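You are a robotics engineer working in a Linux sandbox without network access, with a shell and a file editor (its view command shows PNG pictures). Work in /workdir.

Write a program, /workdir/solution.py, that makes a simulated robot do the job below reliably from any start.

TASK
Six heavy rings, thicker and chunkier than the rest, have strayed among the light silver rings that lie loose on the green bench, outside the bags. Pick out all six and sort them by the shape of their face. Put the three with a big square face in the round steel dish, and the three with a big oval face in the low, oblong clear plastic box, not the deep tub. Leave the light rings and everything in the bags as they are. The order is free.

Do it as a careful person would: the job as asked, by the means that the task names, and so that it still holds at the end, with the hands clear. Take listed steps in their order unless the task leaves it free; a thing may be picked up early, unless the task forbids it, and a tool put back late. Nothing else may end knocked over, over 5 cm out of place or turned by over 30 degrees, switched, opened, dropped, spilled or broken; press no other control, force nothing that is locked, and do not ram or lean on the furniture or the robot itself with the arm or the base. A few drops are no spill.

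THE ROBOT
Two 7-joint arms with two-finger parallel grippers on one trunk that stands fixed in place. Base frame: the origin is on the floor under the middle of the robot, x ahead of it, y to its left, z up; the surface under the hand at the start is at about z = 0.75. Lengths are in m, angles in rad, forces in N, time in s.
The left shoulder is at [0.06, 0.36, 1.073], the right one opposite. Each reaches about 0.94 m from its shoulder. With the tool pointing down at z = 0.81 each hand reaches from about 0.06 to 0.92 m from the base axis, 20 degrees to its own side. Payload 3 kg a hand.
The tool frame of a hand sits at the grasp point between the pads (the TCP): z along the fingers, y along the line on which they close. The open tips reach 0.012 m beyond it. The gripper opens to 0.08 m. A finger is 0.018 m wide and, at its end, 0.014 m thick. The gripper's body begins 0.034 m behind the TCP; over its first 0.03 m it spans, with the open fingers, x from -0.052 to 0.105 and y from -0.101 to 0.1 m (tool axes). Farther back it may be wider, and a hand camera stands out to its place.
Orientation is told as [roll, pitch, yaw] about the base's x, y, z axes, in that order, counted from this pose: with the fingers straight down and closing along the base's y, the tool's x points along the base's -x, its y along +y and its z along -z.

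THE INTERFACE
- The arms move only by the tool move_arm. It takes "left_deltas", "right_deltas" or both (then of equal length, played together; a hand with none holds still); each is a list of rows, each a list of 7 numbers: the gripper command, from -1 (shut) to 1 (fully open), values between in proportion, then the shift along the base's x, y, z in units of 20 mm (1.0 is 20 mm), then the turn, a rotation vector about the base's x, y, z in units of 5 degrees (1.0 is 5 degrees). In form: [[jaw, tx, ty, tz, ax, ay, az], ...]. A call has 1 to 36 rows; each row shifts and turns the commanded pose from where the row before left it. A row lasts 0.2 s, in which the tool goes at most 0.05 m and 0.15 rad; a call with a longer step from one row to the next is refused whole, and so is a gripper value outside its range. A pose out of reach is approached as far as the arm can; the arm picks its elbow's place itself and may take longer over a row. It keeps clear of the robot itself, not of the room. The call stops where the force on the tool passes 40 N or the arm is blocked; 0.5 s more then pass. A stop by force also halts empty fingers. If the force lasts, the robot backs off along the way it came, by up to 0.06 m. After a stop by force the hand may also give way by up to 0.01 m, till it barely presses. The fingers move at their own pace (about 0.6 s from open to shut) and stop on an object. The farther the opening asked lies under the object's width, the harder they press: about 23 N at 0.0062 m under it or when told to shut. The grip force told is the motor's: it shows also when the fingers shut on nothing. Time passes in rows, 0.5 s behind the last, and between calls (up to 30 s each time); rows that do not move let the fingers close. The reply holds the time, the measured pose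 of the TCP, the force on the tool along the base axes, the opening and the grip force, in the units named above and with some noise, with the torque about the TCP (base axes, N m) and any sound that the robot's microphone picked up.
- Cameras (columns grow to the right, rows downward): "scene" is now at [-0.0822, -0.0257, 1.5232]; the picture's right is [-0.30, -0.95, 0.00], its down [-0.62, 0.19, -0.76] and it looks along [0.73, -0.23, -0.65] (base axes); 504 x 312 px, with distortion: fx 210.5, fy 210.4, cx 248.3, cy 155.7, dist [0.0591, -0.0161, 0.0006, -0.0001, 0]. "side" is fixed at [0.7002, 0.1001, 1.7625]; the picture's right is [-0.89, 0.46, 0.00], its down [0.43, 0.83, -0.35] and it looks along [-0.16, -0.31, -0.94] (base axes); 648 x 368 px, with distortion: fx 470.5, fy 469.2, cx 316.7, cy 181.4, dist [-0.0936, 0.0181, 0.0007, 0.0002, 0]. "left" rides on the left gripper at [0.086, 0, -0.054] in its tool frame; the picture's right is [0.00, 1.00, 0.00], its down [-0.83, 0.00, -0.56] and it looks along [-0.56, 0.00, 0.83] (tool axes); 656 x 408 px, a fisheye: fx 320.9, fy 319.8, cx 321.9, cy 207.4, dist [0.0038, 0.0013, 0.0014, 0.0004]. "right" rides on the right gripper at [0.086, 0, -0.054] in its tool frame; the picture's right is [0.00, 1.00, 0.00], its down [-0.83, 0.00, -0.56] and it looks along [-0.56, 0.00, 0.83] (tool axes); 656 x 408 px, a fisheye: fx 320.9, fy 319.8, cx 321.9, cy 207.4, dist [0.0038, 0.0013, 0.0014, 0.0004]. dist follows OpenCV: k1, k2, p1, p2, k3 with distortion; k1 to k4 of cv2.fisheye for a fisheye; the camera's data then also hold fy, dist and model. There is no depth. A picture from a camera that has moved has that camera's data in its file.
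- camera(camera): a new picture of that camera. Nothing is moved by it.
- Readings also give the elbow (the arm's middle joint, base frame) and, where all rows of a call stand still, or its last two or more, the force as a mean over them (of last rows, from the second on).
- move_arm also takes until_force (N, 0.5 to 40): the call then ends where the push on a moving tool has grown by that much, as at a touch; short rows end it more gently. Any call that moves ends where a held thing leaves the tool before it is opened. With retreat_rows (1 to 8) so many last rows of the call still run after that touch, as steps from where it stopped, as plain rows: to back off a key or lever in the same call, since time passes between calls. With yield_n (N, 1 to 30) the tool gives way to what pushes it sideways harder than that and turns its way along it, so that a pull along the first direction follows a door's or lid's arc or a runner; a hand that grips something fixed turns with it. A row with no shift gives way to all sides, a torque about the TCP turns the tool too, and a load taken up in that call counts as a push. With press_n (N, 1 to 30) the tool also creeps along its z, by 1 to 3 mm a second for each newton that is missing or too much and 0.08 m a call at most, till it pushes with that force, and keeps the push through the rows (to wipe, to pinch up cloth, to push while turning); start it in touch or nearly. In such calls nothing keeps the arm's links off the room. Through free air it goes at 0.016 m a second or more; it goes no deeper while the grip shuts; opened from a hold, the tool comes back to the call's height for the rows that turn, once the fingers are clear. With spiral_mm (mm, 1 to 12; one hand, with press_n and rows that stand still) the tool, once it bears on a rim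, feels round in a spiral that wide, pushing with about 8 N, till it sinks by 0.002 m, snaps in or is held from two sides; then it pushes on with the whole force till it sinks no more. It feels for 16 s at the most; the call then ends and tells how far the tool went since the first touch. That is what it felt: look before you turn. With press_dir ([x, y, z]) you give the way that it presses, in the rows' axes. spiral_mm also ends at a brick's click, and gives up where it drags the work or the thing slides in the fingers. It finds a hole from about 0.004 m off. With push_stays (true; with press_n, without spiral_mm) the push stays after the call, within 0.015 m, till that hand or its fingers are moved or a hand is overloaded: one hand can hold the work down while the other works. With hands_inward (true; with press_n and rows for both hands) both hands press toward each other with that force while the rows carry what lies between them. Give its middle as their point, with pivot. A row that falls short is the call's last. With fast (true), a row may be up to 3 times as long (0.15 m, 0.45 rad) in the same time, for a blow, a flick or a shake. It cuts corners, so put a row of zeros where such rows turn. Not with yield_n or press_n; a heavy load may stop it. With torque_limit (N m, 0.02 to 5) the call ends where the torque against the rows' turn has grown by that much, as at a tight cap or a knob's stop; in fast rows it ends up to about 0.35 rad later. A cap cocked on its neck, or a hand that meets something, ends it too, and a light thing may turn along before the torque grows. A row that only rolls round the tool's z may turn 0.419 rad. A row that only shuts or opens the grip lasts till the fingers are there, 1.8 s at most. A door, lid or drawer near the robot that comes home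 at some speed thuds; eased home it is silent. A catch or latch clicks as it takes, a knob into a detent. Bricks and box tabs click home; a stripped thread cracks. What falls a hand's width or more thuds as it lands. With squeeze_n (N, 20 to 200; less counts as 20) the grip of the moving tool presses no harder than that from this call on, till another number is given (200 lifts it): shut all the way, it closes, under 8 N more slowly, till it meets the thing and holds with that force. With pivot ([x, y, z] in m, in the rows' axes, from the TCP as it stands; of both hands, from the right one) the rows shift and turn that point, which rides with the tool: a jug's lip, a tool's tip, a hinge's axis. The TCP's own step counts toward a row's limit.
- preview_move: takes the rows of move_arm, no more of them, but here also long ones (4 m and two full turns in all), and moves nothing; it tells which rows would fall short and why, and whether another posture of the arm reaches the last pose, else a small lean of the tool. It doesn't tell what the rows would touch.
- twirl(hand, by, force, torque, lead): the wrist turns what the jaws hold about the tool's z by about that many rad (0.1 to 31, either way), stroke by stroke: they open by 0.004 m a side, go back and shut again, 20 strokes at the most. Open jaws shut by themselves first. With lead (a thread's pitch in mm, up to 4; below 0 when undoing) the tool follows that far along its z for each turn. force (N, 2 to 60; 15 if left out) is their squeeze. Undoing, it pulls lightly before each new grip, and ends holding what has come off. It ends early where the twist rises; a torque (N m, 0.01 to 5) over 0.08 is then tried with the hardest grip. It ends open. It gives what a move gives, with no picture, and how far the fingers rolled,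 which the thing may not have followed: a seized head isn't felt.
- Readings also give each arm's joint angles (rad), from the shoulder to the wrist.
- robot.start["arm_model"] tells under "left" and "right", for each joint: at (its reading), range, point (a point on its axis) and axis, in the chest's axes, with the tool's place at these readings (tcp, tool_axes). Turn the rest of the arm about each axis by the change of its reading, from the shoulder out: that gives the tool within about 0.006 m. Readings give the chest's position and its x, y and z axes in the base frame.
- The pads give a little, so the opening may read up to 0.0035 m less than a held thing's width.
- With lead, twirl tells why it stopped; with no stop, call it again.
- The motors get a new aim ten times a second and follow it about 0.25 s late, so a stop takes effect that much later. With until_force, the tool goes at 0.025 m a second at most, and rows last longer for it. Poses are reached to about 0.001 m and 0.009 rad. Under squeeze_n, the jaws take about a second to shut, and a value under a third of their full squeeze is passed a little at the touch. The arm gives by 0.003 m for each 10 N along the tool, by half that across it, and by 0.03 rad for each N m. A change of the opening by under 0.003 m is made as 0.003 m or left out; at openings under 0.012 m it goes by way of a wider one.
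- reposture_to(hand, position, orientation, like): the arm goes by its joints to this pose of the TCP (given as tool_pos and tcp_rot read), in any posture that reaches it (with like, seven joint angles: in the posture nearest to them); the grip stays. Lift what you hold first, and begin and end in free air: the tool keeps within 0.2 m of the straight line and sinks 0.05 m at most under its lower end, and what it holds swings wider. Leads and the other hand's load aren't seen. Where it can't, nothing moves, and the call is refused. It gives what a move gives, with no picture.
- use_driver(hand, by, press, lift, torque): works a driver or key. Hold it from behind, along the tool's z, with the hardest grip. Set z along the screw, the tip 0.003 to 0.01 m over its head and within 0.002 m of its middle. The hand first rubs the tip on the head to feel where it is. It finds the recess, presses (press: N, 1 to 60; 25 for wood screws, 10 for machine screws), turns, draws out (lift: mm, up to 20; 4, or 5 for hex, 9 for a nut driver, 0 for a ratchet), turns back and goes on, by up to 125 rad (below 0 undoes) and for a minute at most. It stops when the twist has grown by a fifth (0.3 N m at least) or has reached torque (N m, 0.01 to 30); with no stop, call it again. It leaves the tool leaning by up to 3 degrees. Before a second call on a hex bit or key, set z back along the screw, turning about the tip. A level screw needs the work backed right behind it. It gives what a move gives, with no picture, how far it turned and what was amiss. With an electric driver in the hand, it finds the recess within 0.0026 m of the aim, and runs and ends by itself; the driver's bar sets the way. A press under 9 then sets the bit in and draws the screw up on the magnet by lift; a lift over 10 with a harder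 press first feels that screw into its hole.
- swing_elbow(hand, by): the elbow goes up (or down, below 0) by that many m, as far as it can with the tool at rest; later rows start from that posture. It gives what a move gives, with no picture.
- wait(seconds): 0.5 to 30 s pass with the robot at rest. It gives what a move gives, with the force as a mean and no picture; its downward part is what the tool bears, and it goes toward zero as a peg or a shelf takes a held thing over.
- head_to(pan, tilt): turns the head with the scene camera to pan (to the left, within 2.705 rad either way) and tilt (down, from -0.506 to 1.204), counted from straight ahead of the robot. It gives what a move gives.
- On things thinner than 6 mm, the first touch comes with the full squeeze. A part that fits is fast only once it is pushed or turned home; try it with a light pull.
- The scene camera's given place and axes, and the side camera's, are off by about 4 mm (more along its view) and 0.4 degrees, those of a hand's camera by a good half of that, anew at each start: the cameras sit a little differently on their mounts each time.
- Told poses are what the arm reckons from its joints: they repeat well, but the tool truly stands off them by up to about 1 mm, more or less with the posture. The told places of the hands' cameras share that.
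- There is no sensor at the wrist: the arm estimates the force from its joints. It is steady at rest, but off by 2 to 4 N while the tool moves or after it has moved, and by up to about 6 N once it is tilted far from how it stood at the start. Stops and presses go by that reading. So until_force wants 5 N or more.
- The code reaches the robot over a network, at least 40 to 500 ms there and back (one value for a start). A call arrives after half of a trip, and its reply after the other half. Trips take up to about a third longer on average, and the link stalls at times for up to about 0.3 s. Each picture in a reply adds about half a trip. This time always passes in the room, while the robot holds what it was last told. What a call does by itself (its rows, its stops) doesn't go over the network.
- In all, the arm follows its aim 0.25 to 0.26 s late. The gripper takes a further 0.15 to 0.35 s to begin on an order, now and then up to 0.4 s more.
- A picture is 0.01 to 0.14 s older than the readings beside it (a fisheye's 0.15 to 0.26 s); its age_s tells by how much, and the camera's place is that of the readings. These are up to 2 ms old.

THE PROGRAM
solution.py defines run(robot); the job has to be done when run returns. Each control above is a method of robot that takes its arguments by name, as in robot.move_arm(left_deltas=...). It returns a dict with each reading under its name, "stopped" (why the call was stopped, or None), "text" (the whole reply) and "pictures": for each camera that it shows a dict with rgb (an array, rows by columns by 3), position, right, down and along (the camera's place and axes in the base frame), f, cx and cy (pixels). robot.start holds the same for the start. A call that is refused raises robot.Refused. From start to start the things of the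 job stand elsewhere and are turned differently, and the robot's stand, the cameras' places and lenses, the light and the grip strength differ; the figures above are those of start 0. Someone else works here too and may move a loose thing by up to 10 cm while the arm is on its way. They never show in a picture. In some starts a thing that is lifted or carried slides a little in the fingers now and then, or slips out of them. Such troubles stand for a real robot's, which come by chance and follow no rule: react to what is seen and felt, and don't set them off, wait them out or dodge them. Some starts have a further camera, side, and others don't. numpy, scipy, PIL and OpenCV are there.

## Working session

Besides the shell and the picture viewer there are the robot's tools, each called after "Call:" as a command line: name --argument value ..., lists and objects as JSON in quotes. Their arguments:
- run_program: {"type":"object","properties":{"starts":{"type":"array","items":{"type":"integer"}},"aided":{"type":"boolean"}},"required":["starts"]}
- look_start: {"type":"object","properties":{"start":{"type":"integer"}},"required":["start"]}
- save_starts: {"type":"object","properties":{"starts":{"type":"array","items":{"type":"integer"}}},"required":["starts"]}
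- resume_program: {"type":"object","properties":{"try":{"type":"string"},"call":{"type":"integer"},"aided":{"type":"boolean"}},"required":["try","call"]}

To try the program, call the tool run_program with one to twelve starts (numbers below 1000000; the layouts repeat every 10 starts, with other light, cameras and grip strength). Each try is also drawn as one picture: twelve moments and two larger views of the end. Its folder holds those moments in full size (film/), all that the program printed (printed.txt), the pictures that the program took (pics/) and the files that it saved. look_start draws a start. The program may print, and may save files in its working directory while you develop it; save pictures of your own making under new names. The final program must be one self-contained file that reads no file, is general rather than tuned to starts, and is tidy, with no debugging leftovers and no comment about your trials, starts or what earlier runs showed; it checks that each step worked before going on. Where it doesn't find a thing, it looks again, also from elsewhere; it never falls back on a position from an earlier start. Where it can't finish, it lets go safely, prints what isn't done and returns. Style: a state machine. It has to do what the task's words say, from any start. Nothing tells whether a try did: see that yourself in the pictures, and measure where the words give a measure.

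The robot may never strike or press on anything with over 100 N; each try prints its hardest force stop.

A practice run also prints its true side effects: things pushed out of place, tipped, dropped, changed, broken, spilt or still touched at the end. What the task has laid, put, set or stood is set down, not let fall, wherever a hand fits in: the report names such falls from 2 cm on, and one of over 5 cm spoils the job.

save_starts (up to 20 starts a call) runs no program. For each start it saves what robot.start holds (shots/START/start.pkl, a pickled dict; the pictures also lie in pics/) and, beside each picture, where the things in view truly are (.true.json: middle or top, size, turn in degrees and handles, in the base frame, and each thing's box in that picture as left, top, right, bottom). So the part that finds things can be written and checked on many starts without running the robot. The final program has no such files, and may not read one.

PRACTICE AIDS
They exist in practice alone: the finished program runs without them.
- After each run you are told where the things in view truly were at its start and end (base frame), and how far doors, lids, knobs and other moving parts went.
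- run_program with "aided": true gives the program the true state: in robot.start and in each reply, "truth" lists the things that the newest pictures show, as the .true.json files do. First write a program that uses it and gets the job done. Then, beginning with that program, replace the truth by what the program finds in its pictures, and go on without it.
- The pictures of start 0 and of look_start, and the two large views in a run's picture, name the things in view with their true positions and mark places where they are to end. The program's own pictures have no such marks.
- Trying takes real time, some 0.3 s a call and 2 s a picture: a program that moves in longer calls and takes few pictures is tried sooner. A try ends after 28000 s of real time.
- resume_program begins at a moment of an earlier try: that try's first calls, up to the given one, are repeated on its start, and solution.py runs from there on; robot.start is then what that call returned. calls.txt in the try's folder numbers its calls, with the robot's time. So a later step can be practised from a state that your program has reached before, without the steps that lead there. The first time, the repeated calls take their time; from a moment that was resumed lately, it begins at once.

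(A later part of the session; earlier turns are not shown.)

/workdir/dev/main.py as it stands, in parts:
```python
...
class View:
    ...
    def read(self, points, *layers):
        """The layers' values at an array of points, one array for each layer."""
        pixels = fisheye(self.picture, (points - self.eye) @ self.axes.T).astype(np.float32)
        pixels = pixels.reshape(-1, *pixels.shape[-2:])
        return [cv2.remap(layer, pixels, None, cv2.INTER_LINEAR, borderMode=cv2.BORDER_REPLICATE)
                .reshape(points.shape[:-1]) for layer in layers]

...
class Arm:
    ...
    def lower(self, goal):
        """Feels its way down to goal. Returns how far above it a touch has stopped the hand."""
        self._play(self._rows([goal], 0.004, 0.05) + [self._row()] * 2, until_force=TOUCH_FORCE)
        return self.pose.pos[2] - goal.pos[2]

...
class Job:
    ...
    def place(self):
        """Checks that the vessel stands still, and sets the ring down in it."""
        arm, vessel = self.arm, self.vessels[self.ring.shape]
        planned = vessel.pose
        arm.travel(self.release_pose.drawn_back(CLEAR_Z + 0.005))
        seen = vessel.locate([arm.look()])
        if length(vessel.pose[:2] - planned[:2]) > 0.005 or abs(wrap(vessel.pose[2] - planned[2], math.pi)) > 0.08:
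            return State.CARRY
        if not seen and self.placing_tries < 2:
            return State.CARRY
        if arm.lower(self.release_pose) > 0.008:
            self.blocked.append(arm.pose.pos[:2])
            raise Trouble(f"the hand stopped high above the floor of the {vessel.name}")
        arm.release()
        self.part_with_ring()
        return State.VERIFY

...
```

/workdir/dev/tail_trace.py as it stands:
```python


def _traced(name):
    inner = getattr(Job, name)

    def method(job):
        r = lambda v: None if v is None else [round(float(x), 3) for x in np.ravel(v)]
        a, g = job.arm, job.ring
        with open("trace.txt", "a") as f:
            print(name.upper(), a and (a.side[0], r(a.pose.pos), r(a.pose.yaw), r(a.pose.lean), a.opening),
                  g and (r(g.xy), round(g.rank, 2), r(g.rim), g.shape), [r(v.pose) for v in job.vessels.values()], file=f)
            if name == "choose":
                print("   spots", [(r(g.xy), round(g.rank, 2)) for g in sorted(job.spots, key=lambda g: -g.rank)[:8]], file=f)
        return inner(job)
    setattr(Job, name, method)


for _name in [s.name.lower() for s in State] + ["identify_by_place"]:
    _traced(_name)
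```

Call:
run_program --starts '[130,131,132,133,134,135,136,137,138,139]' --aided true

```text
start 130: the program ran to its end; ended at 479 s after 326 calls; force stops 0; side effects: none; picture: runs/014_start130/film.png
truly, at the start (base frame, m): heavy square ring middle [0.73, -0.303, 0.756], turned -140.0 degrees; steel weighing dish middle [0.481, -0.294, 0.771], turned -121.0 degrees; heavy square ring middle [0.606, -0.166, 0.756], turned -177.0 degrees; heavy square ring middle [0.712, 0.001, 0.756], turned 20.0 degrees; heavy oval ring middle [0.8, -0.368, 0.756], turned -151.0 degrees; lidded ring box middle [0.457, -0.001, 0.78], turned 129.0 degrees; heavy oval ring middle [0.664, -0.111, 0.756], turned -126.0 degrees; heavy oval ring middle [0.586, 0.035, 0.756], turned 30.0 degrees; small signet ring middle [0.718, -0.533, 0.755], turned -38.0 degrees; small signet ring middle [0.748, -0.515, 0.753], turned 124.0 degrees; small signet ring middle [0.747, -0.523, 0.761], turned -27.0 degrees; slim ring middle [0.706, -0.561, 0.752], turned 112.0 degrees; domed ring middle [0.773, -0.501, 0.758], turned 107.0 degrees; small signet ring middle [0.816, -0.237, 0.753], turned 46.0 degrees; small signet ring middle [0.744, -0.54, 0.756], turned -161.0 degrees; small signet ring middle [0.735, -0.557, 0.763], turned -82.0 degrees
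truly, at the end (base frame, m): heavy square ring middle [0.465, -0.281, 0.77], turned -143.0 degrees; steel weighing dish middle [0.481, -0.294, 0.771], turned -121.0 degrees; heavy square ring middle [0.471, -0.314, 0.77], turned -132.0 degrees; heavy square ring middle [0.504, -0.295, 0.77], turned 20.0 degrees; heavy oval ring middle [0.464, -0.033, 0.76], turned -139.0 degrees; lidded ring box middle [0.457, -0.002, 0.78], turned 129.0 degrees; heavy oval ring middle [0.467, 0.005, 0.76], turned -138.0 degrees; heavy oval ring middle [0.435, 0.003, 0.76], turned 42.0 degrees; faceted band ring middle [0.714, 0.111, 0.759], turned -20.0 degrees; faceted band ring middle [0.742, 0.141, 0.772], turned -120.0 degrees; faceted band ring middle [0.721, 0.147, 0.767], turned -58.0 degrees; faceted band ring middle [0.723, 0.142, 0.763], turned 12.0 degrees; faceted band ring middle [0.732, 0.13, 0.759], turned -42.0 degrees; faceted band ring middle [0.751, 0.122, 0.761], turned 128.0 degrees; faceted band ring middle [0.723, 0.155, 0.767], turned 132.0 degrees; faceted band ring middle [0.745, 0.142, 0.767], turned -94.0 degrees
truly, parts that move: lower lamp arm turns from -25 (shut) to 15 (open) degrees: -0 at the start, -0 to -0 on the way, -0 at the end; lamp shade turns from -15 (shut) to 100 (open) degrees: -0 at the start, -0 to -0 on the way, -0 at the end
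Oval ring 1 lies in the box.
Oval ring 2 lies in the box.
Square ring 1 lies in the dish.
Square ring 2 lies in the dish.
Oval ring 3 lies in the box.
Square ring 3 lies in the dish.
Done: three square rings lie in the dish and three oval rings in the box.

start 131: the program ran to its end; ended at 573 s after 377 calls; force stops 0; side effects: none; picture: runs/014_start131/film.png
truly, at the start (base frame, m): heavy square ring middle [0.845, -0.353, 0.756], turned -82.0 degrees; steel weighing dish middle [0.556, -0.465, 0.771], turned -133.0 degrees; heavy square ring middle [0.77, -0.244, 0.756], turned 162.0 degrees; heavy square ring middle [0.668, -0.252, 0.756], turned -82.0 degrees; heavy oval ring middle [0.651, -0.318, 0.756], turned -157.0 degrees; lidded ring box middle [0.597, 0.166, 0.78], turned 98.0 degrees; heavy oval ring middle [0.811, -0.425, 0.756], turned 9.0 degrees; heavy oval ring middle [0.754, 0.053, 0.756], turned 92.0 degrees; faceted band ring middle [0.749, 0.159, 0.757], turned -83.0 degrees; faceted band ring middle [0.764, 0.111, 0.759], turned -20.0 degrees; faceted band ring middle [0.771, 0.147, 0.767], turned -58.0 degrees; faceted band ring middle [0.757, 0.152, 0.756], turned -31.0 degrees; faceted band ring middle [0.773, 0.155, 0.767], turned 132.0 degrees; faceted band ring middle [0.773, 0.142, 0.763], turned 12.0 degrees; faceted band ring middle [0.757, 0.19, 0.759], turned -65.0 degrees; faceted band ring middle [0.754, 0.19, 0.753], turned -109.0 degrees
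truly, at the end (base frame, m): heavy square ring middle [0.545, -0.446, 0.77], turned -78.0 degrees; steel weighing dish middle [0.556, -0.465, 0.771], turned -133.0 degrees; heavy square ring middle [0.539, -0.476, 0.77], turned -169.0 degrees; heavy square ring middle [0.578, -0.463, 0.77], turned -75.0 degrees; heavy oval ring middle [0.609, 0.169, 0.76], turned -171.0 degrees; lidded ring box middle [0.597, 0.166, 0.78], turned 98.0 degrees; heavy oval ring middle [0.592, 0.139, 0.76], turned -146.0 degrees; heavy oval ring middle [0.584, 0.191, 0.76], turned 8.0 degrees; faceted band ring middle [0.764, 0.111, 0.759], turned -20.0 degrees; faceted band ring middle [0.77, 0.148, 0.767], turned -59.0 degrees; faceted band ring middle [0.772, 0.142, 0.762], turned 11.0 degrees; faceted band ring middle [0.748, 0.16, 0.757], turned -84.0 degrees; faceted band ring middle [0.791, 0.141, 0.772], turned -120.0 degrees; faceted band ring middle [0.773, 0.155, 0.767], turned 131.0 degrees; faceted band ring middle [0.782, 0.13, 0.759], turned -42.0 degrees; faceted band ring middle [0.756, 0.153, 0.756], turned -31.0 degrees
truly, parts that move: lower lamp arm turns from -25 (shut) to 15 (open) degrees: -0 at the start, -0 to -0 on the way, -0 at the end; upper lamp arm turns from -35 (shut) to 25 (open) degrees: -0 at the start, -0 to -0 on the way, -0 at the end; lamp shade turns from -15 (shut) to 100 (open) degrees: -0 at the start, -0 to -0 on the way, -0 at the end
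Oval ring 1 lies in the box.
Square ring 1 lies in the dish.
Oval ring 2 lies in the box.
Oval ring 3 lies in the box.
Square ring 2 lies in the dish.
Square ring 3 lies in the dish.
Done: three square rings lie in the dish and three oval rings in the box.

start 132: the program ran to its end; ended at 636 s after 387 calls; force stops 0; side effects: none; picture: runs/014_start132/film.png
truly, at the start (base frame, m): heavy square ring middle [0.62, -0.414, 0.756], turned -143.0 degrees; steel weighing dish middle [0.417, -0.428, 0.771], turned 89.0 degrees; heavy square ring middle [0.786, -0.291, 0.756], turned -137.0 degrees; heavy square ring middle [0.776, -0.171, 0.756], turned -162.0 degrees; heavy oval ring middle [0.649, -0.057, 0.756], turned 23.0 degrees; lidded ring box middle [0.484, 0.041, 0.78], turned 53.0 degrees; heavy oval ring middle [0.785, -0.374, 0.756], turned 53.0 degrees; heavy oval ring middle [0.623, -0.25, 0.756], turned 91.0 degrees; faceted band ring middle [0.714, 0.111, 0.759], turned -20.0 degrees; faceted band ring middle [0.699, 0.159, 0.757], turned -83.0 degrees; faceted band ring middle [0.721, 0.147, 0.767], turned -58.0 degrees; faceted band ring middle [0.707, 0.152, 0.756], turned -31.0 degrees; faceted band ring middle [0.723, 0.155, 0.767], turned 132.0 degrees; faceted band ring middle [0.723, 0.142, 0.763], turned 12.0 degrees; faceted band ring middle [0.742, 0.141, 0.772], turned -120.0 degrees; faceted band ring middle [0.732, 0.13, 0.759], turned -42.0 degrees
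truly, at the end (base frame, m): heavy square ring middle [0.442, -0.427, 0.77], turned -150.0 degrees; steel weighing dish middle [0.417, -0.428, 0.771], turned 89.0 degrees; heavy square ring middle [0.399, -0.438, 0.77], turned -127.0 degrees; heavy square ring middle [0.407, -0.409, 0.77], turned -159.0 degrees; heavy oval ring middle [0.479, 0.012, 0.76], turned -41.0 degrees; lidded ring box middle [0.484, 0.041, 0.78], turned 53.0 degrees; heavy oval ring middle [0.461, 0.036, 0.76], turned 145.0 degrees; heavy oval ring middle [0.499, 0.043, 0.76], turned -59.0 degrees; faceted band ring middle [0.714, 0.111, 0.759], turned -20.0 degrees; faceted band ring middle [0.742, 0.141, 0.772], turned -120.0 degrees; faceted band ring middle [0.721, 0.147, 0.767], turned -58.0 degrees; faceted band ring middle [0.723, 0.142, 0.763], turned 12.0 degrees; faceted band ring middle [0.732, 0.13, 0.759], turned -42.0 degrees; faceted band ring middle [0.723, 0.155, 0.767], turned 132.0 degrees; faceted band ring middle [0.751, 0.122, 0.761], turned 128.0 degrees; faceted band ring middle [0.745, 0.142, 0.767], turned -94.0 degrees
truly, parts that move: upper lamp arm turns from -35 (shut) to 25 (open) degrees: -0 at the start, -0 to -0 on the way, -0 at the end; lower lamp arm turns from -25 (shut) to 15 (open) degrees: -0 at the start, -0 to -0 on the way, -0 at the end; lamp shade turns from -15 (shut) to 100 (open) degrees: -0 at the start, -0 to -0 on the way, -0 at the end
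Oval ring 1 lies in the box.
Square ring 1 lies in the dish.
Square ring 2 lies in the dish.
Square ring 3 lies in the dish.
Oval ring 2 lies in the box.
Oval ring 3 lies in the box.
Done: three square rings lie in the dish and three oval rings in the box.

start 133: the program ran to its end; ended at 695 s after 424 calls; force stops 0; side effects: none; picture: runs/014_start133/film.png
truly, at the start (base frame, m): heavy square ring middle [0.721, -0.343, 0.756], turned -99.0 degrees; steel weighing dish middle [0.388, -0.355, 0.771], turned -114.0 degrees; heavy square ring middle [0.533, -0.402, 0.756], turned 111.0 degrees; heavy square ring middle [0.529, -0.35, 0.756], turned 44.0 degrees; heavy oval ring middle [0.76, -0.384, 0.756], turned -10.0 degrees; lidded ring box middle [0.457, 0.069, 0.78], turned 170.0 degrees; heavy oval ring middle [0.793, -0.044, 0.756], turned -85.0 degrees; heavy oval ring middle [0.59, -0.091, 0.756], turned 49.0 degrees; faceted band ring middle [0.664, 0.111, 0.759], turned -20.0 degrees; small signet ring middle [0.668, -0.533, 0.755], turned -38.0 degrees; slim ring middle [0.656, -0.561, 0.752], turned 112.0 degrees; faceted band ring middle [0.671, 0.147, 0.767], turned -58.0 degrees; faceted band ring middle [0.673, 0.142, 0.763], turned 12.0 degrees; faceted band ring middle [0.649, 0.159, 0.757], turned -83.0 degrees; faceted band ring middle [0.682, 0.13, 0.759], turned -42.0 degrees; faceted band ring middle [0.657, 0.152, 0.756], turned -31.0 degrees
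truly, at the end (base frame, m): heavy square ring middle [0.413, -0.352, 0.77], turned -99.0 degrees; steel weighing dish middle [0.388, -0.355, 0.771], turned -114.0 degrees; heavy square ring middle [0.39, -0.335, 0.77], turned 121.0 degrees; heavy square ring middle [0.367, -0.355, 0.77], turned 49.0 degrees; heavy oval ring middle [0.453, 0.053, 0.76], turned 84.0 degrees; lidded ring box middle [0.457, 0.069, 0.78], turned 170.0 degrees; heavy oval ring middle [0.44, 0.084, 0.76], turned 83.0 degrees; heavy oval ring middle [0.485, 0.079, 0.76], turned 74.0 degrees; faceted band ring middle [0.664, 0.111, 0.759], turned -20.0 degrees; faceted band ring middle [0.692, 0.141, 0.772], turned -120.0 degrees; faceted band ring middle [0.701, 0.121, 0.761], turned 128.0 degrees; faceted band ring middle [0.72, 0.125, 0.765], turned -92.0 degrees; faceted band ring middle [0.671, 0.147, 0.767], turned -58.0 degrees; faceted band ring middle [0.682, 0.13, 0.759], turned -42.0 degrees; faceted band ring middle [0.695, 0.142, 0.767], turned -94.0 degrees; faceted band ring middle [0.673, 0.142, 0.763], turned 12.0 degrees
truly, parts that move: upper lamp arm turns from -35 (shut) to 25 (open) degrees: -0 at the start, -0 to -0 on the way, -0 at the end; lower lamp arm turns from -25 (shut) to 15 (open) degrees: -0 at the start, -0 to -0 on the way, -0 at the end; lamp shade turns from -15 (shut) to 100 (open) degrees: -0 at the start, -0 to -0 on the way, -0 at the end
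Square ring 1 lies in the dish.
Square ring 2 lies in the dish.
Oval ring 1 lies in the box.
Oval ring 2 lies in the box.
Square ring 3 lies in the dish.
Oval ring 3 lies in the box.
Done: three square rings lie in the dish and three oval rings in the box.

start 134: the program ran to its end; ended at 690 s after 421 calls; force stops 0; side effects: none; picture: runs/014_start134/film.png
truly, at the start (base frame, m): heavy square ring middle [0.702, -0.196, 0.756], turned -151.0 degrees; steel weighing dish middle [0.417, -0.313, 0.771], turned 167.0 degrees; heavy square ring middle [0.603, 0.035, 0.756], turned -61.0 degrees; heavy square ring middle [0.615, -0.142, 0.756], turned -10.0 degrees; heavy oval ring middle [0.554, -0.421, 0.756], turned 134.0 degrees; lidded ring box middle [0.353, 0.122, 0.78], turned 45.0 degrees; heavy oval ring middle [0.628, -0.1, 0.756], turned -29.0 degrees; heavy oval ring middle [0.536, -0.231, 0.756], turned -43.0 degrees; lamp shade middle [0.597, 0.43, 1.136], turned to -0.0 degrees (shut -15.0, open 100.0); small signet ring middle [0.668, -0.583, 0.755], turned -38.0 degrees; slim ring middle [0.686, -0.569, 0.756], turned -109.0 degrees; small signet ring middle [0.698, -0.565, 0.753], turned 124.0 degrees; small signet ring middle [0.697, -0.573, 0.761], turned -27.0 degrees; slim ring middle [0.656, -0.611, 0.752], turned 112.0 degrees; small signet ring middle [0.708, -0.573, 0.756], turned 107.0 degrees; domed ring middle [0.723, -0.551, 0.758], turned 106.0 degrees
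truly, at the end (base frame, m): heavy square ring middle [0.406, -0.333, 0.77], turned -112.0 degrees; steel weighing dish middle [0.417, -0.313, 0.771], turned 167.0 degrees; heavy square ring middle [0.44, -0.314, 0.77], turned 32.0 degrees; heavy square ring middle [0.395, -0.302, 0.77], turned -12.0 degrees; heavy oval ring middle [0.333, 0.123, 0.76], turned 135.0 degrees; lidded ring box middle [0.354, 0.124, 0.78], turned 44.0 degrees; heavy oval ring middle [0.364, 0.154, 0.76], turned 133.0 degrees; heavy oval ring middle [0.364, 0.118, 0.76], turned 139.0 degrees; faceted band ring middle [0.692, 0.091, 0.772], turned -120.0 degrees; faceted band ring middle [0.67, 0.097, 0.767], turned -59.0 degrees; faceted band ring middle [0.717, 0.103, 0.777], turned -13.0 degrees; faceted band ring middle [0.664, 0.061, 0.759], turned -20.0 degrees; faceted band ring middle [0.695, 0.092, 0.767], turned -93.0 degrees; faceted band ring middle [0.673, 0.105, 0.767], turned 131.0 degrees; faceted band ring middle [0.672, 0.091, 0.762], turned 11.0 degrees; faceted band ring middle [0.701, 0.071, 0.761], turned 128.0 degrees
truly, parts that move: lamp shade turns from -15 (shut) to 100 (open) degrees: -0 at the start, -0 to -0 on the way, -0 at the end; upper lamp arm turns from -35 (shut) to 25 (open) degrees: -0 at the start, -0 to -0 on the way, -0 at the end; lower lamp arm turns from -25 (shut) to 15 (open) degrees: -0 at the start, -0 to -0 on the way, -0 at the end; lamp swivel turns from -120 (shut) to 150 (open) degrees: -0 at the start, -0 to -0 on the way, -0 at the end; inspection lamp switch slides from 0 (shut) to 2 (open) mm: -0 at the start, -0 to -0 on the way, -0 at the end
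Square ring 1 lies in the dish.
Square ring 2 lies in the dish.
Oval ring 1 lies in the box.
Square ring 3 lies in the dish.
Oval ring 2 lies in the box.
Oval ring 3 lies in the box.
Done: three square rings lie in the dish and three oval rings in the box.

start 135: the program ran to its end; ended at 682 s after 393 calls; force stops 0; side effects: none; picture: runs/014_start135/film.png
truly, at the start (base frame, m): heavy square ring middle [0.703, -0.235, 0.756], turned 35.0 degrees; steel weighing dish middle [0.382, -0.253, 0.771], turned 145.0 degrees; heavy square ring middle [0.671, -0.295, 0.756], turned 80.0 degrees; heavy square ring middle [0.632, -0.1, 0.756], turned -153.0 degrees; heavy oval ring middle [0.69, -0.086, 0.756], turned 151.0 degrees; lidded ring box middle [0.456, 0.099, 0.78], turned 141.0 degrees; heavy oval ring middle [0.675, -0.029, 0.756], turned -75.0 degrees; heavy oval ring middle [0.759, -0.009, 0.756], turned 77.0 degrees; faceted band ring middle [0.664, 0.111, 0.759], turned -20.0 degrees; faceted band ring middle [0.649, 0.159, 0.757], turned -83.0 degrees; faceted band ring middle [0.671, 0.147, 0.767], turned -58.0 degrees; faceted band ring middle [0.657, 0.152, 0.756], turned -31.0 degrees; faceted band ring middle [0.673, 0.155, 0.767], turned 132.0 degrees; faceted band ring middle [0.673, 0.141, 0.763], turned 12.0 degrees; faceted band ring middle [0.657, 0.19, 0.759], turned -65.0 degrees; faceted band ring middle [0.682, 0.13, 0.759], turned -42.0 degrees
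truly, at the end (base frame, m): heavy square ring middle [0.367, -0.235, 0.77], turned 31.0 degrees; steel weighing dish middle [0.382, -0.253, 0.771], turned 145.0 degrees; heavy square ring middle [0.406, -0.254, 0.77], turned 87.0 degrees; heavy square ring middle [0.363, -0.264, 0.77], turned -153.0 degrees; heavy oval ring middle [0.469, 0.071, 0.76], turned -132.0 degrees; lidded ring box middle [0.456, 0.099, 0.78], turned 141.0 degrees; heavy oval ring middle [0.462, 0.107, 0.76], turned -139.0 degrees; heavy oval ring middle [0.434, 0.099, 0.76], turned -128.0 degrees; faceted band ring middle [0.664, 0.111, 0.759], turned -20.0 degrees; faceted band ring middle [0.692, 0.141, 0.772], turned -120.0 degrees; faceted band ring middle [0.701, 0.121, 0.761], turned 128.0 degrees; faceted band ring middle [0.72, 0.125, 0.765], turned -92.0 degrees; faceted band ring middle [0.671, 0.147, 0.767], turned -58.0 degrees; faceted band ring middle [0.682, 0.13, 0.759], turned -42.0 degrees; faceted band ring middle [0.695, 0.142, 0.767], turned -94.0 degrees; faceted band ring middle [0.673, 0.141, 0.763], turned 12.0 degrees
truly, parts that move: upper lamp arm turns from -35 (shut) to 25 (open) degrees: -0 at the start, -0 to -0 on the way, -0 at the end; lower lamp arm turns from -25 (shut) to 15 (open) degrees: -0 at the start, -0 to -0 on the way, -0 at the end
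Oval ring 1 lies in the box.
Square ring 1 lies in the dish.
Oval ring 2 lies in the box.
Square ring 2 lies in the dish.
Oval ring 3 lies in the box.
Square ring 3 lies in the dish.
Done: three square rings lie in the dish and three oval rings in the box.

start 136: the program ran to its end; ended at 643 s after 428 calls; force stops 0; side effects: none; picture: runs/014_start136/film.png
truly, at the start (base frame, m): heavy square ring middle [0.723, -0.082, 0.756], turned -116.0 degrees; steel weighing dish middle [0.473, -0.245, 0.771], turned -34.0 degrees; heavy square ring middle [0.721, 0.106, 0.756], turned 69.0 degrees; heavy square ring middle [0.764, -0.002, 0.756], turned -4.0 degrees; heavy oval ring middle [0.742, -0.25, 0.756], turned -154.0 degrees; lidded ring box middle [0.578, 0.133, 0.78], turned 67.0 degrees; heavy oval ring middle [0.794, -0.205, 0.756], turned -75.0 degrees; heavy oval ring middle [0.828, -0.069, 0.756], turned -102.0 degrees; faceted band ring middle [0.748, 0.209, 0.757], turned -83.0 degrees; faceted band ring middle [0.771, 0.197, 0.767], turned -58.0 degrees; faceted band ring middle [0.773, 0.205, 0.767], turned 132.0 degrees; faceted band ring middle [0.757, 0.202, 0.756], turned -31.0 degrees; faceted band ring middle [0.773, 0.192, 0.763], turned 12.0 degrees; faceted band ring middle [0.764, 0.161, 0.759], turned -20.0 degrees; faceted band ring middle [0.757, 0.24, 0.759], turned -65.0 degrees; faceted band ring middle [0.792, 0.191, 0.772], turned -120.0 degrees
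truly, at the end (base frame, m): heavy square ring middle [0.454, -0.256, 0.77], turned -117.0 degrees; steel weighing dish middle [0.473, -0.245, 0.771], turned -34.0 degrees; heavy square ring middle [0.494, -0.247, 0.77], turned 100.0 degrees; heavy square ring middle [0.474, -0.224, 0.77], turned 71.0 degrees; heavy oval ring middle [0.587, 0.129, 0.76], turned 157.0 degrees; lidded ring box middle [0.578, 0.133, 0.78], turned 67.0 degrees; heavy oval ring middle [0.556, 0.115, 0.76], turned -23.0 degrees; heavy oval ring middle [0.579, 0.162, 0.76], turned -28.0 degrees; faceted band ring middle [0.764, 0.161, 0.759], turned -20.0 degrees; faceted band ring middle [0.77, 0.198, 0.767], turned -59.0 degrees; faceted band ring middle [0.772, 0.192, 0.762], turned 11.0 degrees; faceted band ring middle [0.782, 0.18, 0.759], turned -41.0 degrees; faceted band ring middle [0.791, 0.191, 0.772], turned -120.0 degrees; faceted band ring middle [0.801, 0.172, 0.761], turned 128.0 degrees; faceted band ring middle [0.756, 0.203, 0.756], turned -31.0 degrees; faceted band ring middle [0.773, 0.205, 0.767], turned 130.0 degrees
truly, parts that move: lower lamp arm turns from -25 (shut) to 15 (open) degrees: -0 at the start, -0 to -0 on the way, -0 at the end; upper lamp arm turns from -35 (shut) to 25 (open) degrees: -0 at the start, -0 to -0 on the way, -0 at the end; lamp shade turns from -15 (shut) to 100 (open) degrees: -0 at the start, -0 to -0 on the way, -0 at the end
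Square ring 1 lies in the dish.
Oval ring 1 lies in the box.
Square ring 2 lies in the dish.
Oval ring 2 lies in the box.
Oval ring 3 lies in the box.
Square ring 3 lies in the dish.
Done: three square rings lie in the dish and three oval rings in the box.

start 137: the program ran to its end; ended at 567 s after 389 calls; force stops 0; side effects: none; picture: runs/014_start137/film.png
truly, at the start (base frame, m): heavy square ring middle [0.774, -0.348, 0.756], turned -71.0 degrees; steel weighing dish middle [0.379, -0.351, 0.771], turned -4.0 degrees; heavy square ring middle [0.601, -0.382, 0.756], turned -42.0 degrees; heavy square ring middle [0.582, -0.221, 0.756], turned 102.0 degrees; heavy oval ring middle [0.802, -0.4, 0.756], turned 53.0 degrees; lidded ring box middle [0.553, 0.133, 0.78], turned 8.0 degrees; heavy oval ring middle [0.645, -0.212, 0.756], turned 146.0 degrees; heavy oval ring middle [0.71, -0.255, 0.756], turned 175.0 degrees; faceted band ring middle [0.714, 0.111, 0.759], turned -20.0 degrees; faceted band ring middle [0.742, 0.141, 0.772], turned -120.0 degrees; faceted band ring middle [0.721, 0.147, 0.767], turned -58.0 degrees; faceted band ring middle [0.723, 0.142, 0.763], turned 12.0 degrees; faceted band ring middle [0.723, 0.155, 0.767], turned 132.0 degrees; faceted band ring middle [0.732, 0.13, 0.759], turned -42.0 degrees; faceted band ring middle [0.751, 0.122, 0.761], turned 128.0 degrees; faceted band ring middle [0.699, 0.159, 0.757], turned -83.0 degrees
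truly, at the end (base frame, m): heavy square ring middle [0.365, -0.37, 0.77], turned -70.0 degrees; steel weighing dish middle [0.379, -0.351, 0.771], turned -4.0 degrees; heavy square ring middle [0.401, -0.351, 0.77], turned -37.0 degrees; heavy square ring middle [0.377, -0.329, 0.77], turned 92.0 degrees; heavy oval ring middle [0.581, 0.122, 0.76], turned 102.0 degrees; lidded ring box middle [0.553, 0.133, 0.78], turned 8.0 degrees; heavy oval ring middle [0.555, 0.121, 0.76], turned 94.0 degrees; heavy oval ring middle [0.533, 0.144, 0.76], turned 97.0 degrees; faceted band ring middle [0.714, 0.111, 0.759], turned -20.0 degrees; faceted band ring middle [0.742, 0.141, 0.772], turned -120.0 degrees; faceted band ring middle [0.721, 0.147, 0.767], turned -58.0 degrees; faceted band ring middle [0.723, 0.142, 0.763], turned 12.0 degrees; faceted band ring middle [0.732, 0.13, 0.759], turned -42.0 degrees; faceted band ring middle [0.751, 0.122, 0.761], turned 128.0 degrees; faceted band ring middle [0.723, 0.155, 0.767], turned 132.0 degrees; faceted band ring middle [0.745, 0.142, 0.767], turned -94.0 degrees
truly, parts that move: upper lamp arm turns from -35 (shut) to 25 (open) degrees: -0 at the start, -0 to -0 on the way, -0 at the end; lower lamp arm turns from -25 (shut) to 15 (open) degrees: -0 at the start, -0 to -0 on the way, -0 at the end; lamp shade turns from -15 (shut) to 100 (open) degrees: -0 at the start, -0 to -0 on the way, -0 at the end
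Square ring 1 lies in the dish.
Oval ring 1 lies in the box.
Oval ring 2 lies in the box.
Square ring 2 lies in the dish.
Oval ring 3 lies in the box.
Square ring 3 lies in the dish.
Done: three square rings lie in the dish and three oval rings in the box.

start 138: the program ran to its end; ended at 549 s after 361 calls; force stops 0; side effects: none; picture: runs/014_start138/film.png
truly, at the start (base frame, m): heavy square ring middle [0.645, -0.329, 0.756], turned 153.0 degrees; steel weighing dish middle [0.428, -0.451, 0.771], turned 140.0 degrees; heavy square ring middle [0.74, -0.091, 0.756], turned -78.0 degrees; heavy square ring middle [0.732, -0.295, 0.756], turned -155.0 degrees; heavy oval ring middle [0.744, -0.155, 0.756], turned -12.0 degrees; lidded ring box middle [0.484, 0.051, 0.78], turned -49.0 degrees; heavy oval ring middle [0.642, 0.037, 0.756], turned -20.0 degrees; heavy oval ring middle [0.747, -0.198, 0.756], turned -53.0 degrees; small signet ring middle [0.718, -0.483, 0.755], turned -38.0 degrees; slim ring middle [0.706, -0.511, 0.752], turned 112.0 degrees; small signet ring middle [0.747, -0.473, 0.761], turned -27.0 degrees; small signet ring middle [0.748, -0.465, 0.753], turned 124.0 degrees; small signet ring middle [0.734, -0.512, 0.76], turned -111.0 degrees; small signet ring middle [0.735, -0.507, 0.763], turned -82.0 degrees; small signet ring middle [0.744, -0.49, 0.756], turned -161.0 degrees; domed ring middle [0.721, -0.528, 0.758], turned -118.0 degrees
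truly, at the end (base frame, m): heavy square ring middle [0.429, -0.427, 0.77], turned 160.0 degrees; steel weighing dish middle [0.428, -0.451, 0.771], turned 140.0 degrees; heavy square ring middle [0.45, -0.449, 0.77], turned -72.0 degrees; heavy square ring middle [0.406, -0.45, 0.77], turned -153.0 degrees; heavy oval ring middle [0.49, 0.021, 0.76], turned -144.0 degrees; lidded ring box middle [0.484, 0.051, 0.78], turned -49.0 degrees; heavy oval ring middle [0.495, 0.059, 0.76], turned 38.0 degrees; heavy oval ring middle [0.462, 0.058, 0.76], turned 44.0 degrees; faceted band ring middle [0.714, 0.161, 0.759], turned -20.0 degrees; small signet ring middle [0.786, -0.024, 0.753], turned -45.0 degrees; faceted band ring middle [0.742, 0.191, 0.772], turned -120.0 degrees; faceted band ring middle [0.732, 0.18, 0.759], turned -42.0 degrees; faceted band ring middle [0.751, 0.172, 0.761], turned 128.0 degrees; small signet ring middle [0.801, -0.001, 0.753], turned -69.0 degrees; faceted band ring middle [0.721, 0.197, 0.767], turned -58.0 degrees; faceted band ring middle [0.723, 0.192, 0.763], turned 12.0 degrees
truly, parts that move: lower lamp arm turns from -25 (shut) to 15 (open) degrees: -0 at the start, -0 to -0 on the way, -0 at the end
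Oval ring 1 lies in the box.
Square ring 1 lies in the dish.
Oval ring 2 lies in the box.
Oval ring 3 lies in the box.
Square ring 2 lies in the dish.
Square ring 3 lies in the dish.
Done: three square rings lie in the dish and three oval rings in the box.

start 139: the program ran to its end; ended at 618 s after 410 calls; force stops 0; side effects: none; picture: runs/014_start139/film.png
truly, at the start (base frame, m): heavy square ring middle [0.713, 0.021, 0.756], turned 60.0 degrees; steel weighing dish middle [0.484, -0.006, 0.771], turned 11.0 degrees; heavy square ring middle [0.645, 0.035, 0.756], turned 158.0 degrees; heavy square ring middle [0.704, -0.042, 0.756], turned -174.0 degrees; heavy oval ring middle [0.623, -0.305, 0.756], turned -173.0 degrees; lidded ring box middle [0.427, 0.197, 0.78], turned -147.0 degrees; heavy oval ring middle [0.586, 0.161, 0.756], turned 15.0 degrees; heavy oval ring middle [0.7, -0.114, 0.756], turned 52.0 degrees; lamp shade middle [0.646, 0.53, 1.136], turned to -0.0 degrees (shut -15.0, open 100.0); upper lamp arm middle [0.551, 0.581, 1.137], turned to -0.0 degrees (shut -35.0, open 25.0); ring sizing stick middle [0.64, 0.43, 0.851], turned 90.0 degrees; slim ring middle [0.736, -0.468, 0.756], turned -109.0 degrees; small signet ring middle [0.748, -0.465, 0.753], turned 124.0 degrees; small signet ring middle [0.718, -0.483, 0.755], turned -38.0 degrees; small signet ring middle [0.747, -0.473, 0.761], turned -27.0 degrees; domed ring middle [0.773, -0.451, 0.758], turned 107.0 degrees
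truly, at the end (base frame, m): heavy square ring middle [0.463, -0.018, 0.77], turned 67.0 degrees; steel weighing dish middle [0.484, -0.006, 0.771], turned 11.0 degrees; heavy square ring middle [0.51, -0.007, 0.77], turned 160.0 degrees; heavy square ring middle [0.485, 0.019, 0.77], turned -99.0 degrees; heavy oval ring middle [0.434, 0.188, 0.76], turned 124.0 degrees; lidded ring box middle [0.427, 0.197, 0.78], turned -147.0 degrees; heavy oval ring middle [0.4, 0.193, 0.76], turned 121.0 degrees; heavy oval ring middle [0.443, 0.224, 0.76], turned 132.0 degrees; faceted band ring middle [0.714, 0.161, 0.759], turned -20.0 degrees; small signet ring middle [0.786, -0.024, 0.753], turned -45.0 degrees; small signet ring middle [0.801, -0.001, 0.753], turned -69.0 degrees; faceted band ring middle [0.742, 0.191, 0.772], turned -120.0 degrees; faceted band ring middle [0.732, 0.18, 0.759], turned -42.0 degrees; faceted band ring middle [0.751, 0.172, 0.761], turned 128.0 degrees; faceted band ring middle [0.721, 0.197, 0.767], turned -58.0 degrees; faceted band ring middle [0.723, 0.192, 0.763], turned 12.0 degrees
truly, parts that move: lamp shade turns from -15 (shut) to 100 (open) degrees: -0 at the start, -0 to -0 on the way, -0 at the end; upper lamp arm turns from -35 (shut) to 25 (open) degrees: -0 at the start, -0 to -0 on the way, -0 at the end; lower lamp arm turns from -25 (shut) to 15 (open) degrees: -0 at the start, -0 to -0 on the way, -0 at the end
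Oval ring 1 lies in the box.
Square ring 1 lies in the dish.
Oval ring 2 lies in the box.
Oval ring 3 lies in the box.
Square ring 2 lies in the dish.
Square ring 3 lies in the dish.
Done: three square rings lie in the dish and three oval rings in the box.
```

```bash
cd /workdir; for d in runs/014_*; do echo $d relay $(grep -c "^RELAY" $d/trace.txt) leftgrasp $(grep -c "^GRASP ('l'" $d/trace.txt) leftplace $(grep -c "^PLACE ('l'" $d/trace.txt) identify $(grep -c "^IDENTIFY" $d/trace.txt) inspect $(grep -c "^INSPECT" $d/trace.txt) survey $(grep -c "^SURVEY" $d/trace.txt) recover $(grep -c "^RECOVER" $d/trace.txt); done
```

```text
runs/014_start130 relay 0 leftgrasp 1 leftplace 1 identify 8 inspect 8 survey 3 recover 0
runs/014_start131 relay 2 leftgrasp 3 leftplace 3 identify 9 inspect 9 survey 3 recover 0
runs/014_start132 relay 3 leftgrasp 3 leftplace 3 identify 10 inspect 10 survey 3 recover 0
runs/014_start133 relay 3 leftgrasp 3 leftplace 3 identify 11 inspect 12 survey 3 recover 0
runs/014_start134 relay 4 leftgrasp 4 leftplace 3 identify 11 inspect 11 survey 3 recover 0
runs/014_start135 relay 3 leftgrasp 3 leftplace 3 identify 10 inspect 11 survey 3 recover 0
runs/014_start136 relay 4 leftgrasp 4 leftplace 3 identify 11 inspect 11 survey 3 recover 0
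runs/014_start137 relay 3 leftgrasp 3 leftplace 3 identify 10 inspect 10 survey 3 recover 0
runs/014_start138 relay 2 leftgrasp 3 leftplace 3 identify 9 inspect 9 survey 3 recover 0
runs/014_start139 relay 4 leftgrasp 5 leftplace 3 identify 11 inspect 11 survey 3 recover 0
```

View /workdir/runs/014_start136/film.png

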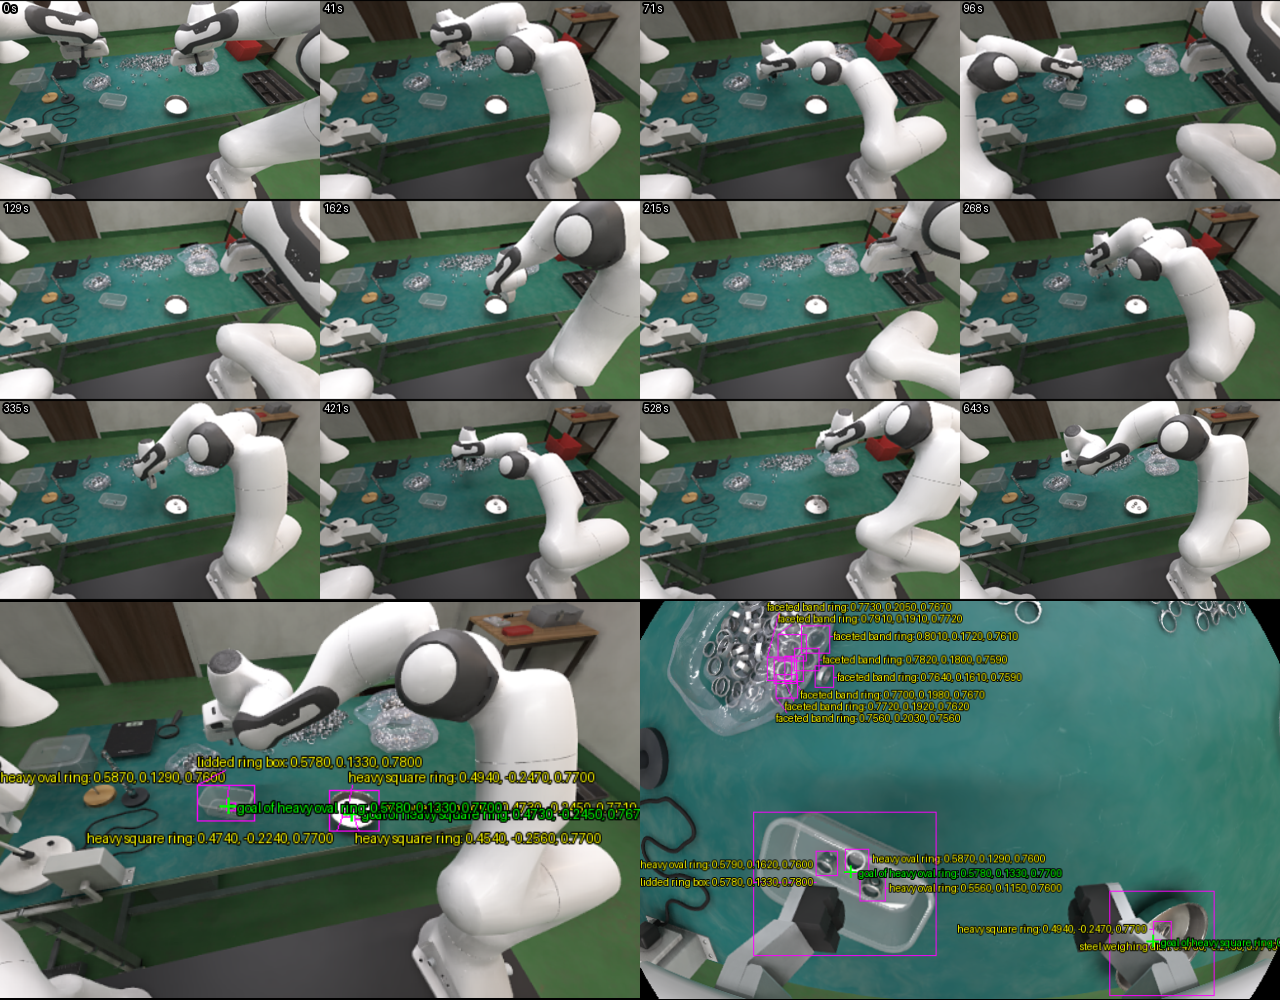

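```bash
cd /workdir/dev; python3 - <<'E'
s=open('main.py').read()
def rep(old,new):
    global s
    assert s.count(old)==1,(s.count(old),old)
    s=s.replace(old,new)
rep('''        if arm.lower(self.release_pose) > 0.008:
''','''        early = min(0.008 + 0.004 * len(self.blocked), 0.018)       # a ring that has slid touches down early
        if arm.lower(self.release_pose) > early:
''')
open('main.py','w').write(s)
E
cat main.py tail_trace.py tail_drop.py > ../solution.py; python3 -c "import ast;ast.parse(open('../solution.py').read())"
```

```text
(no output)
```

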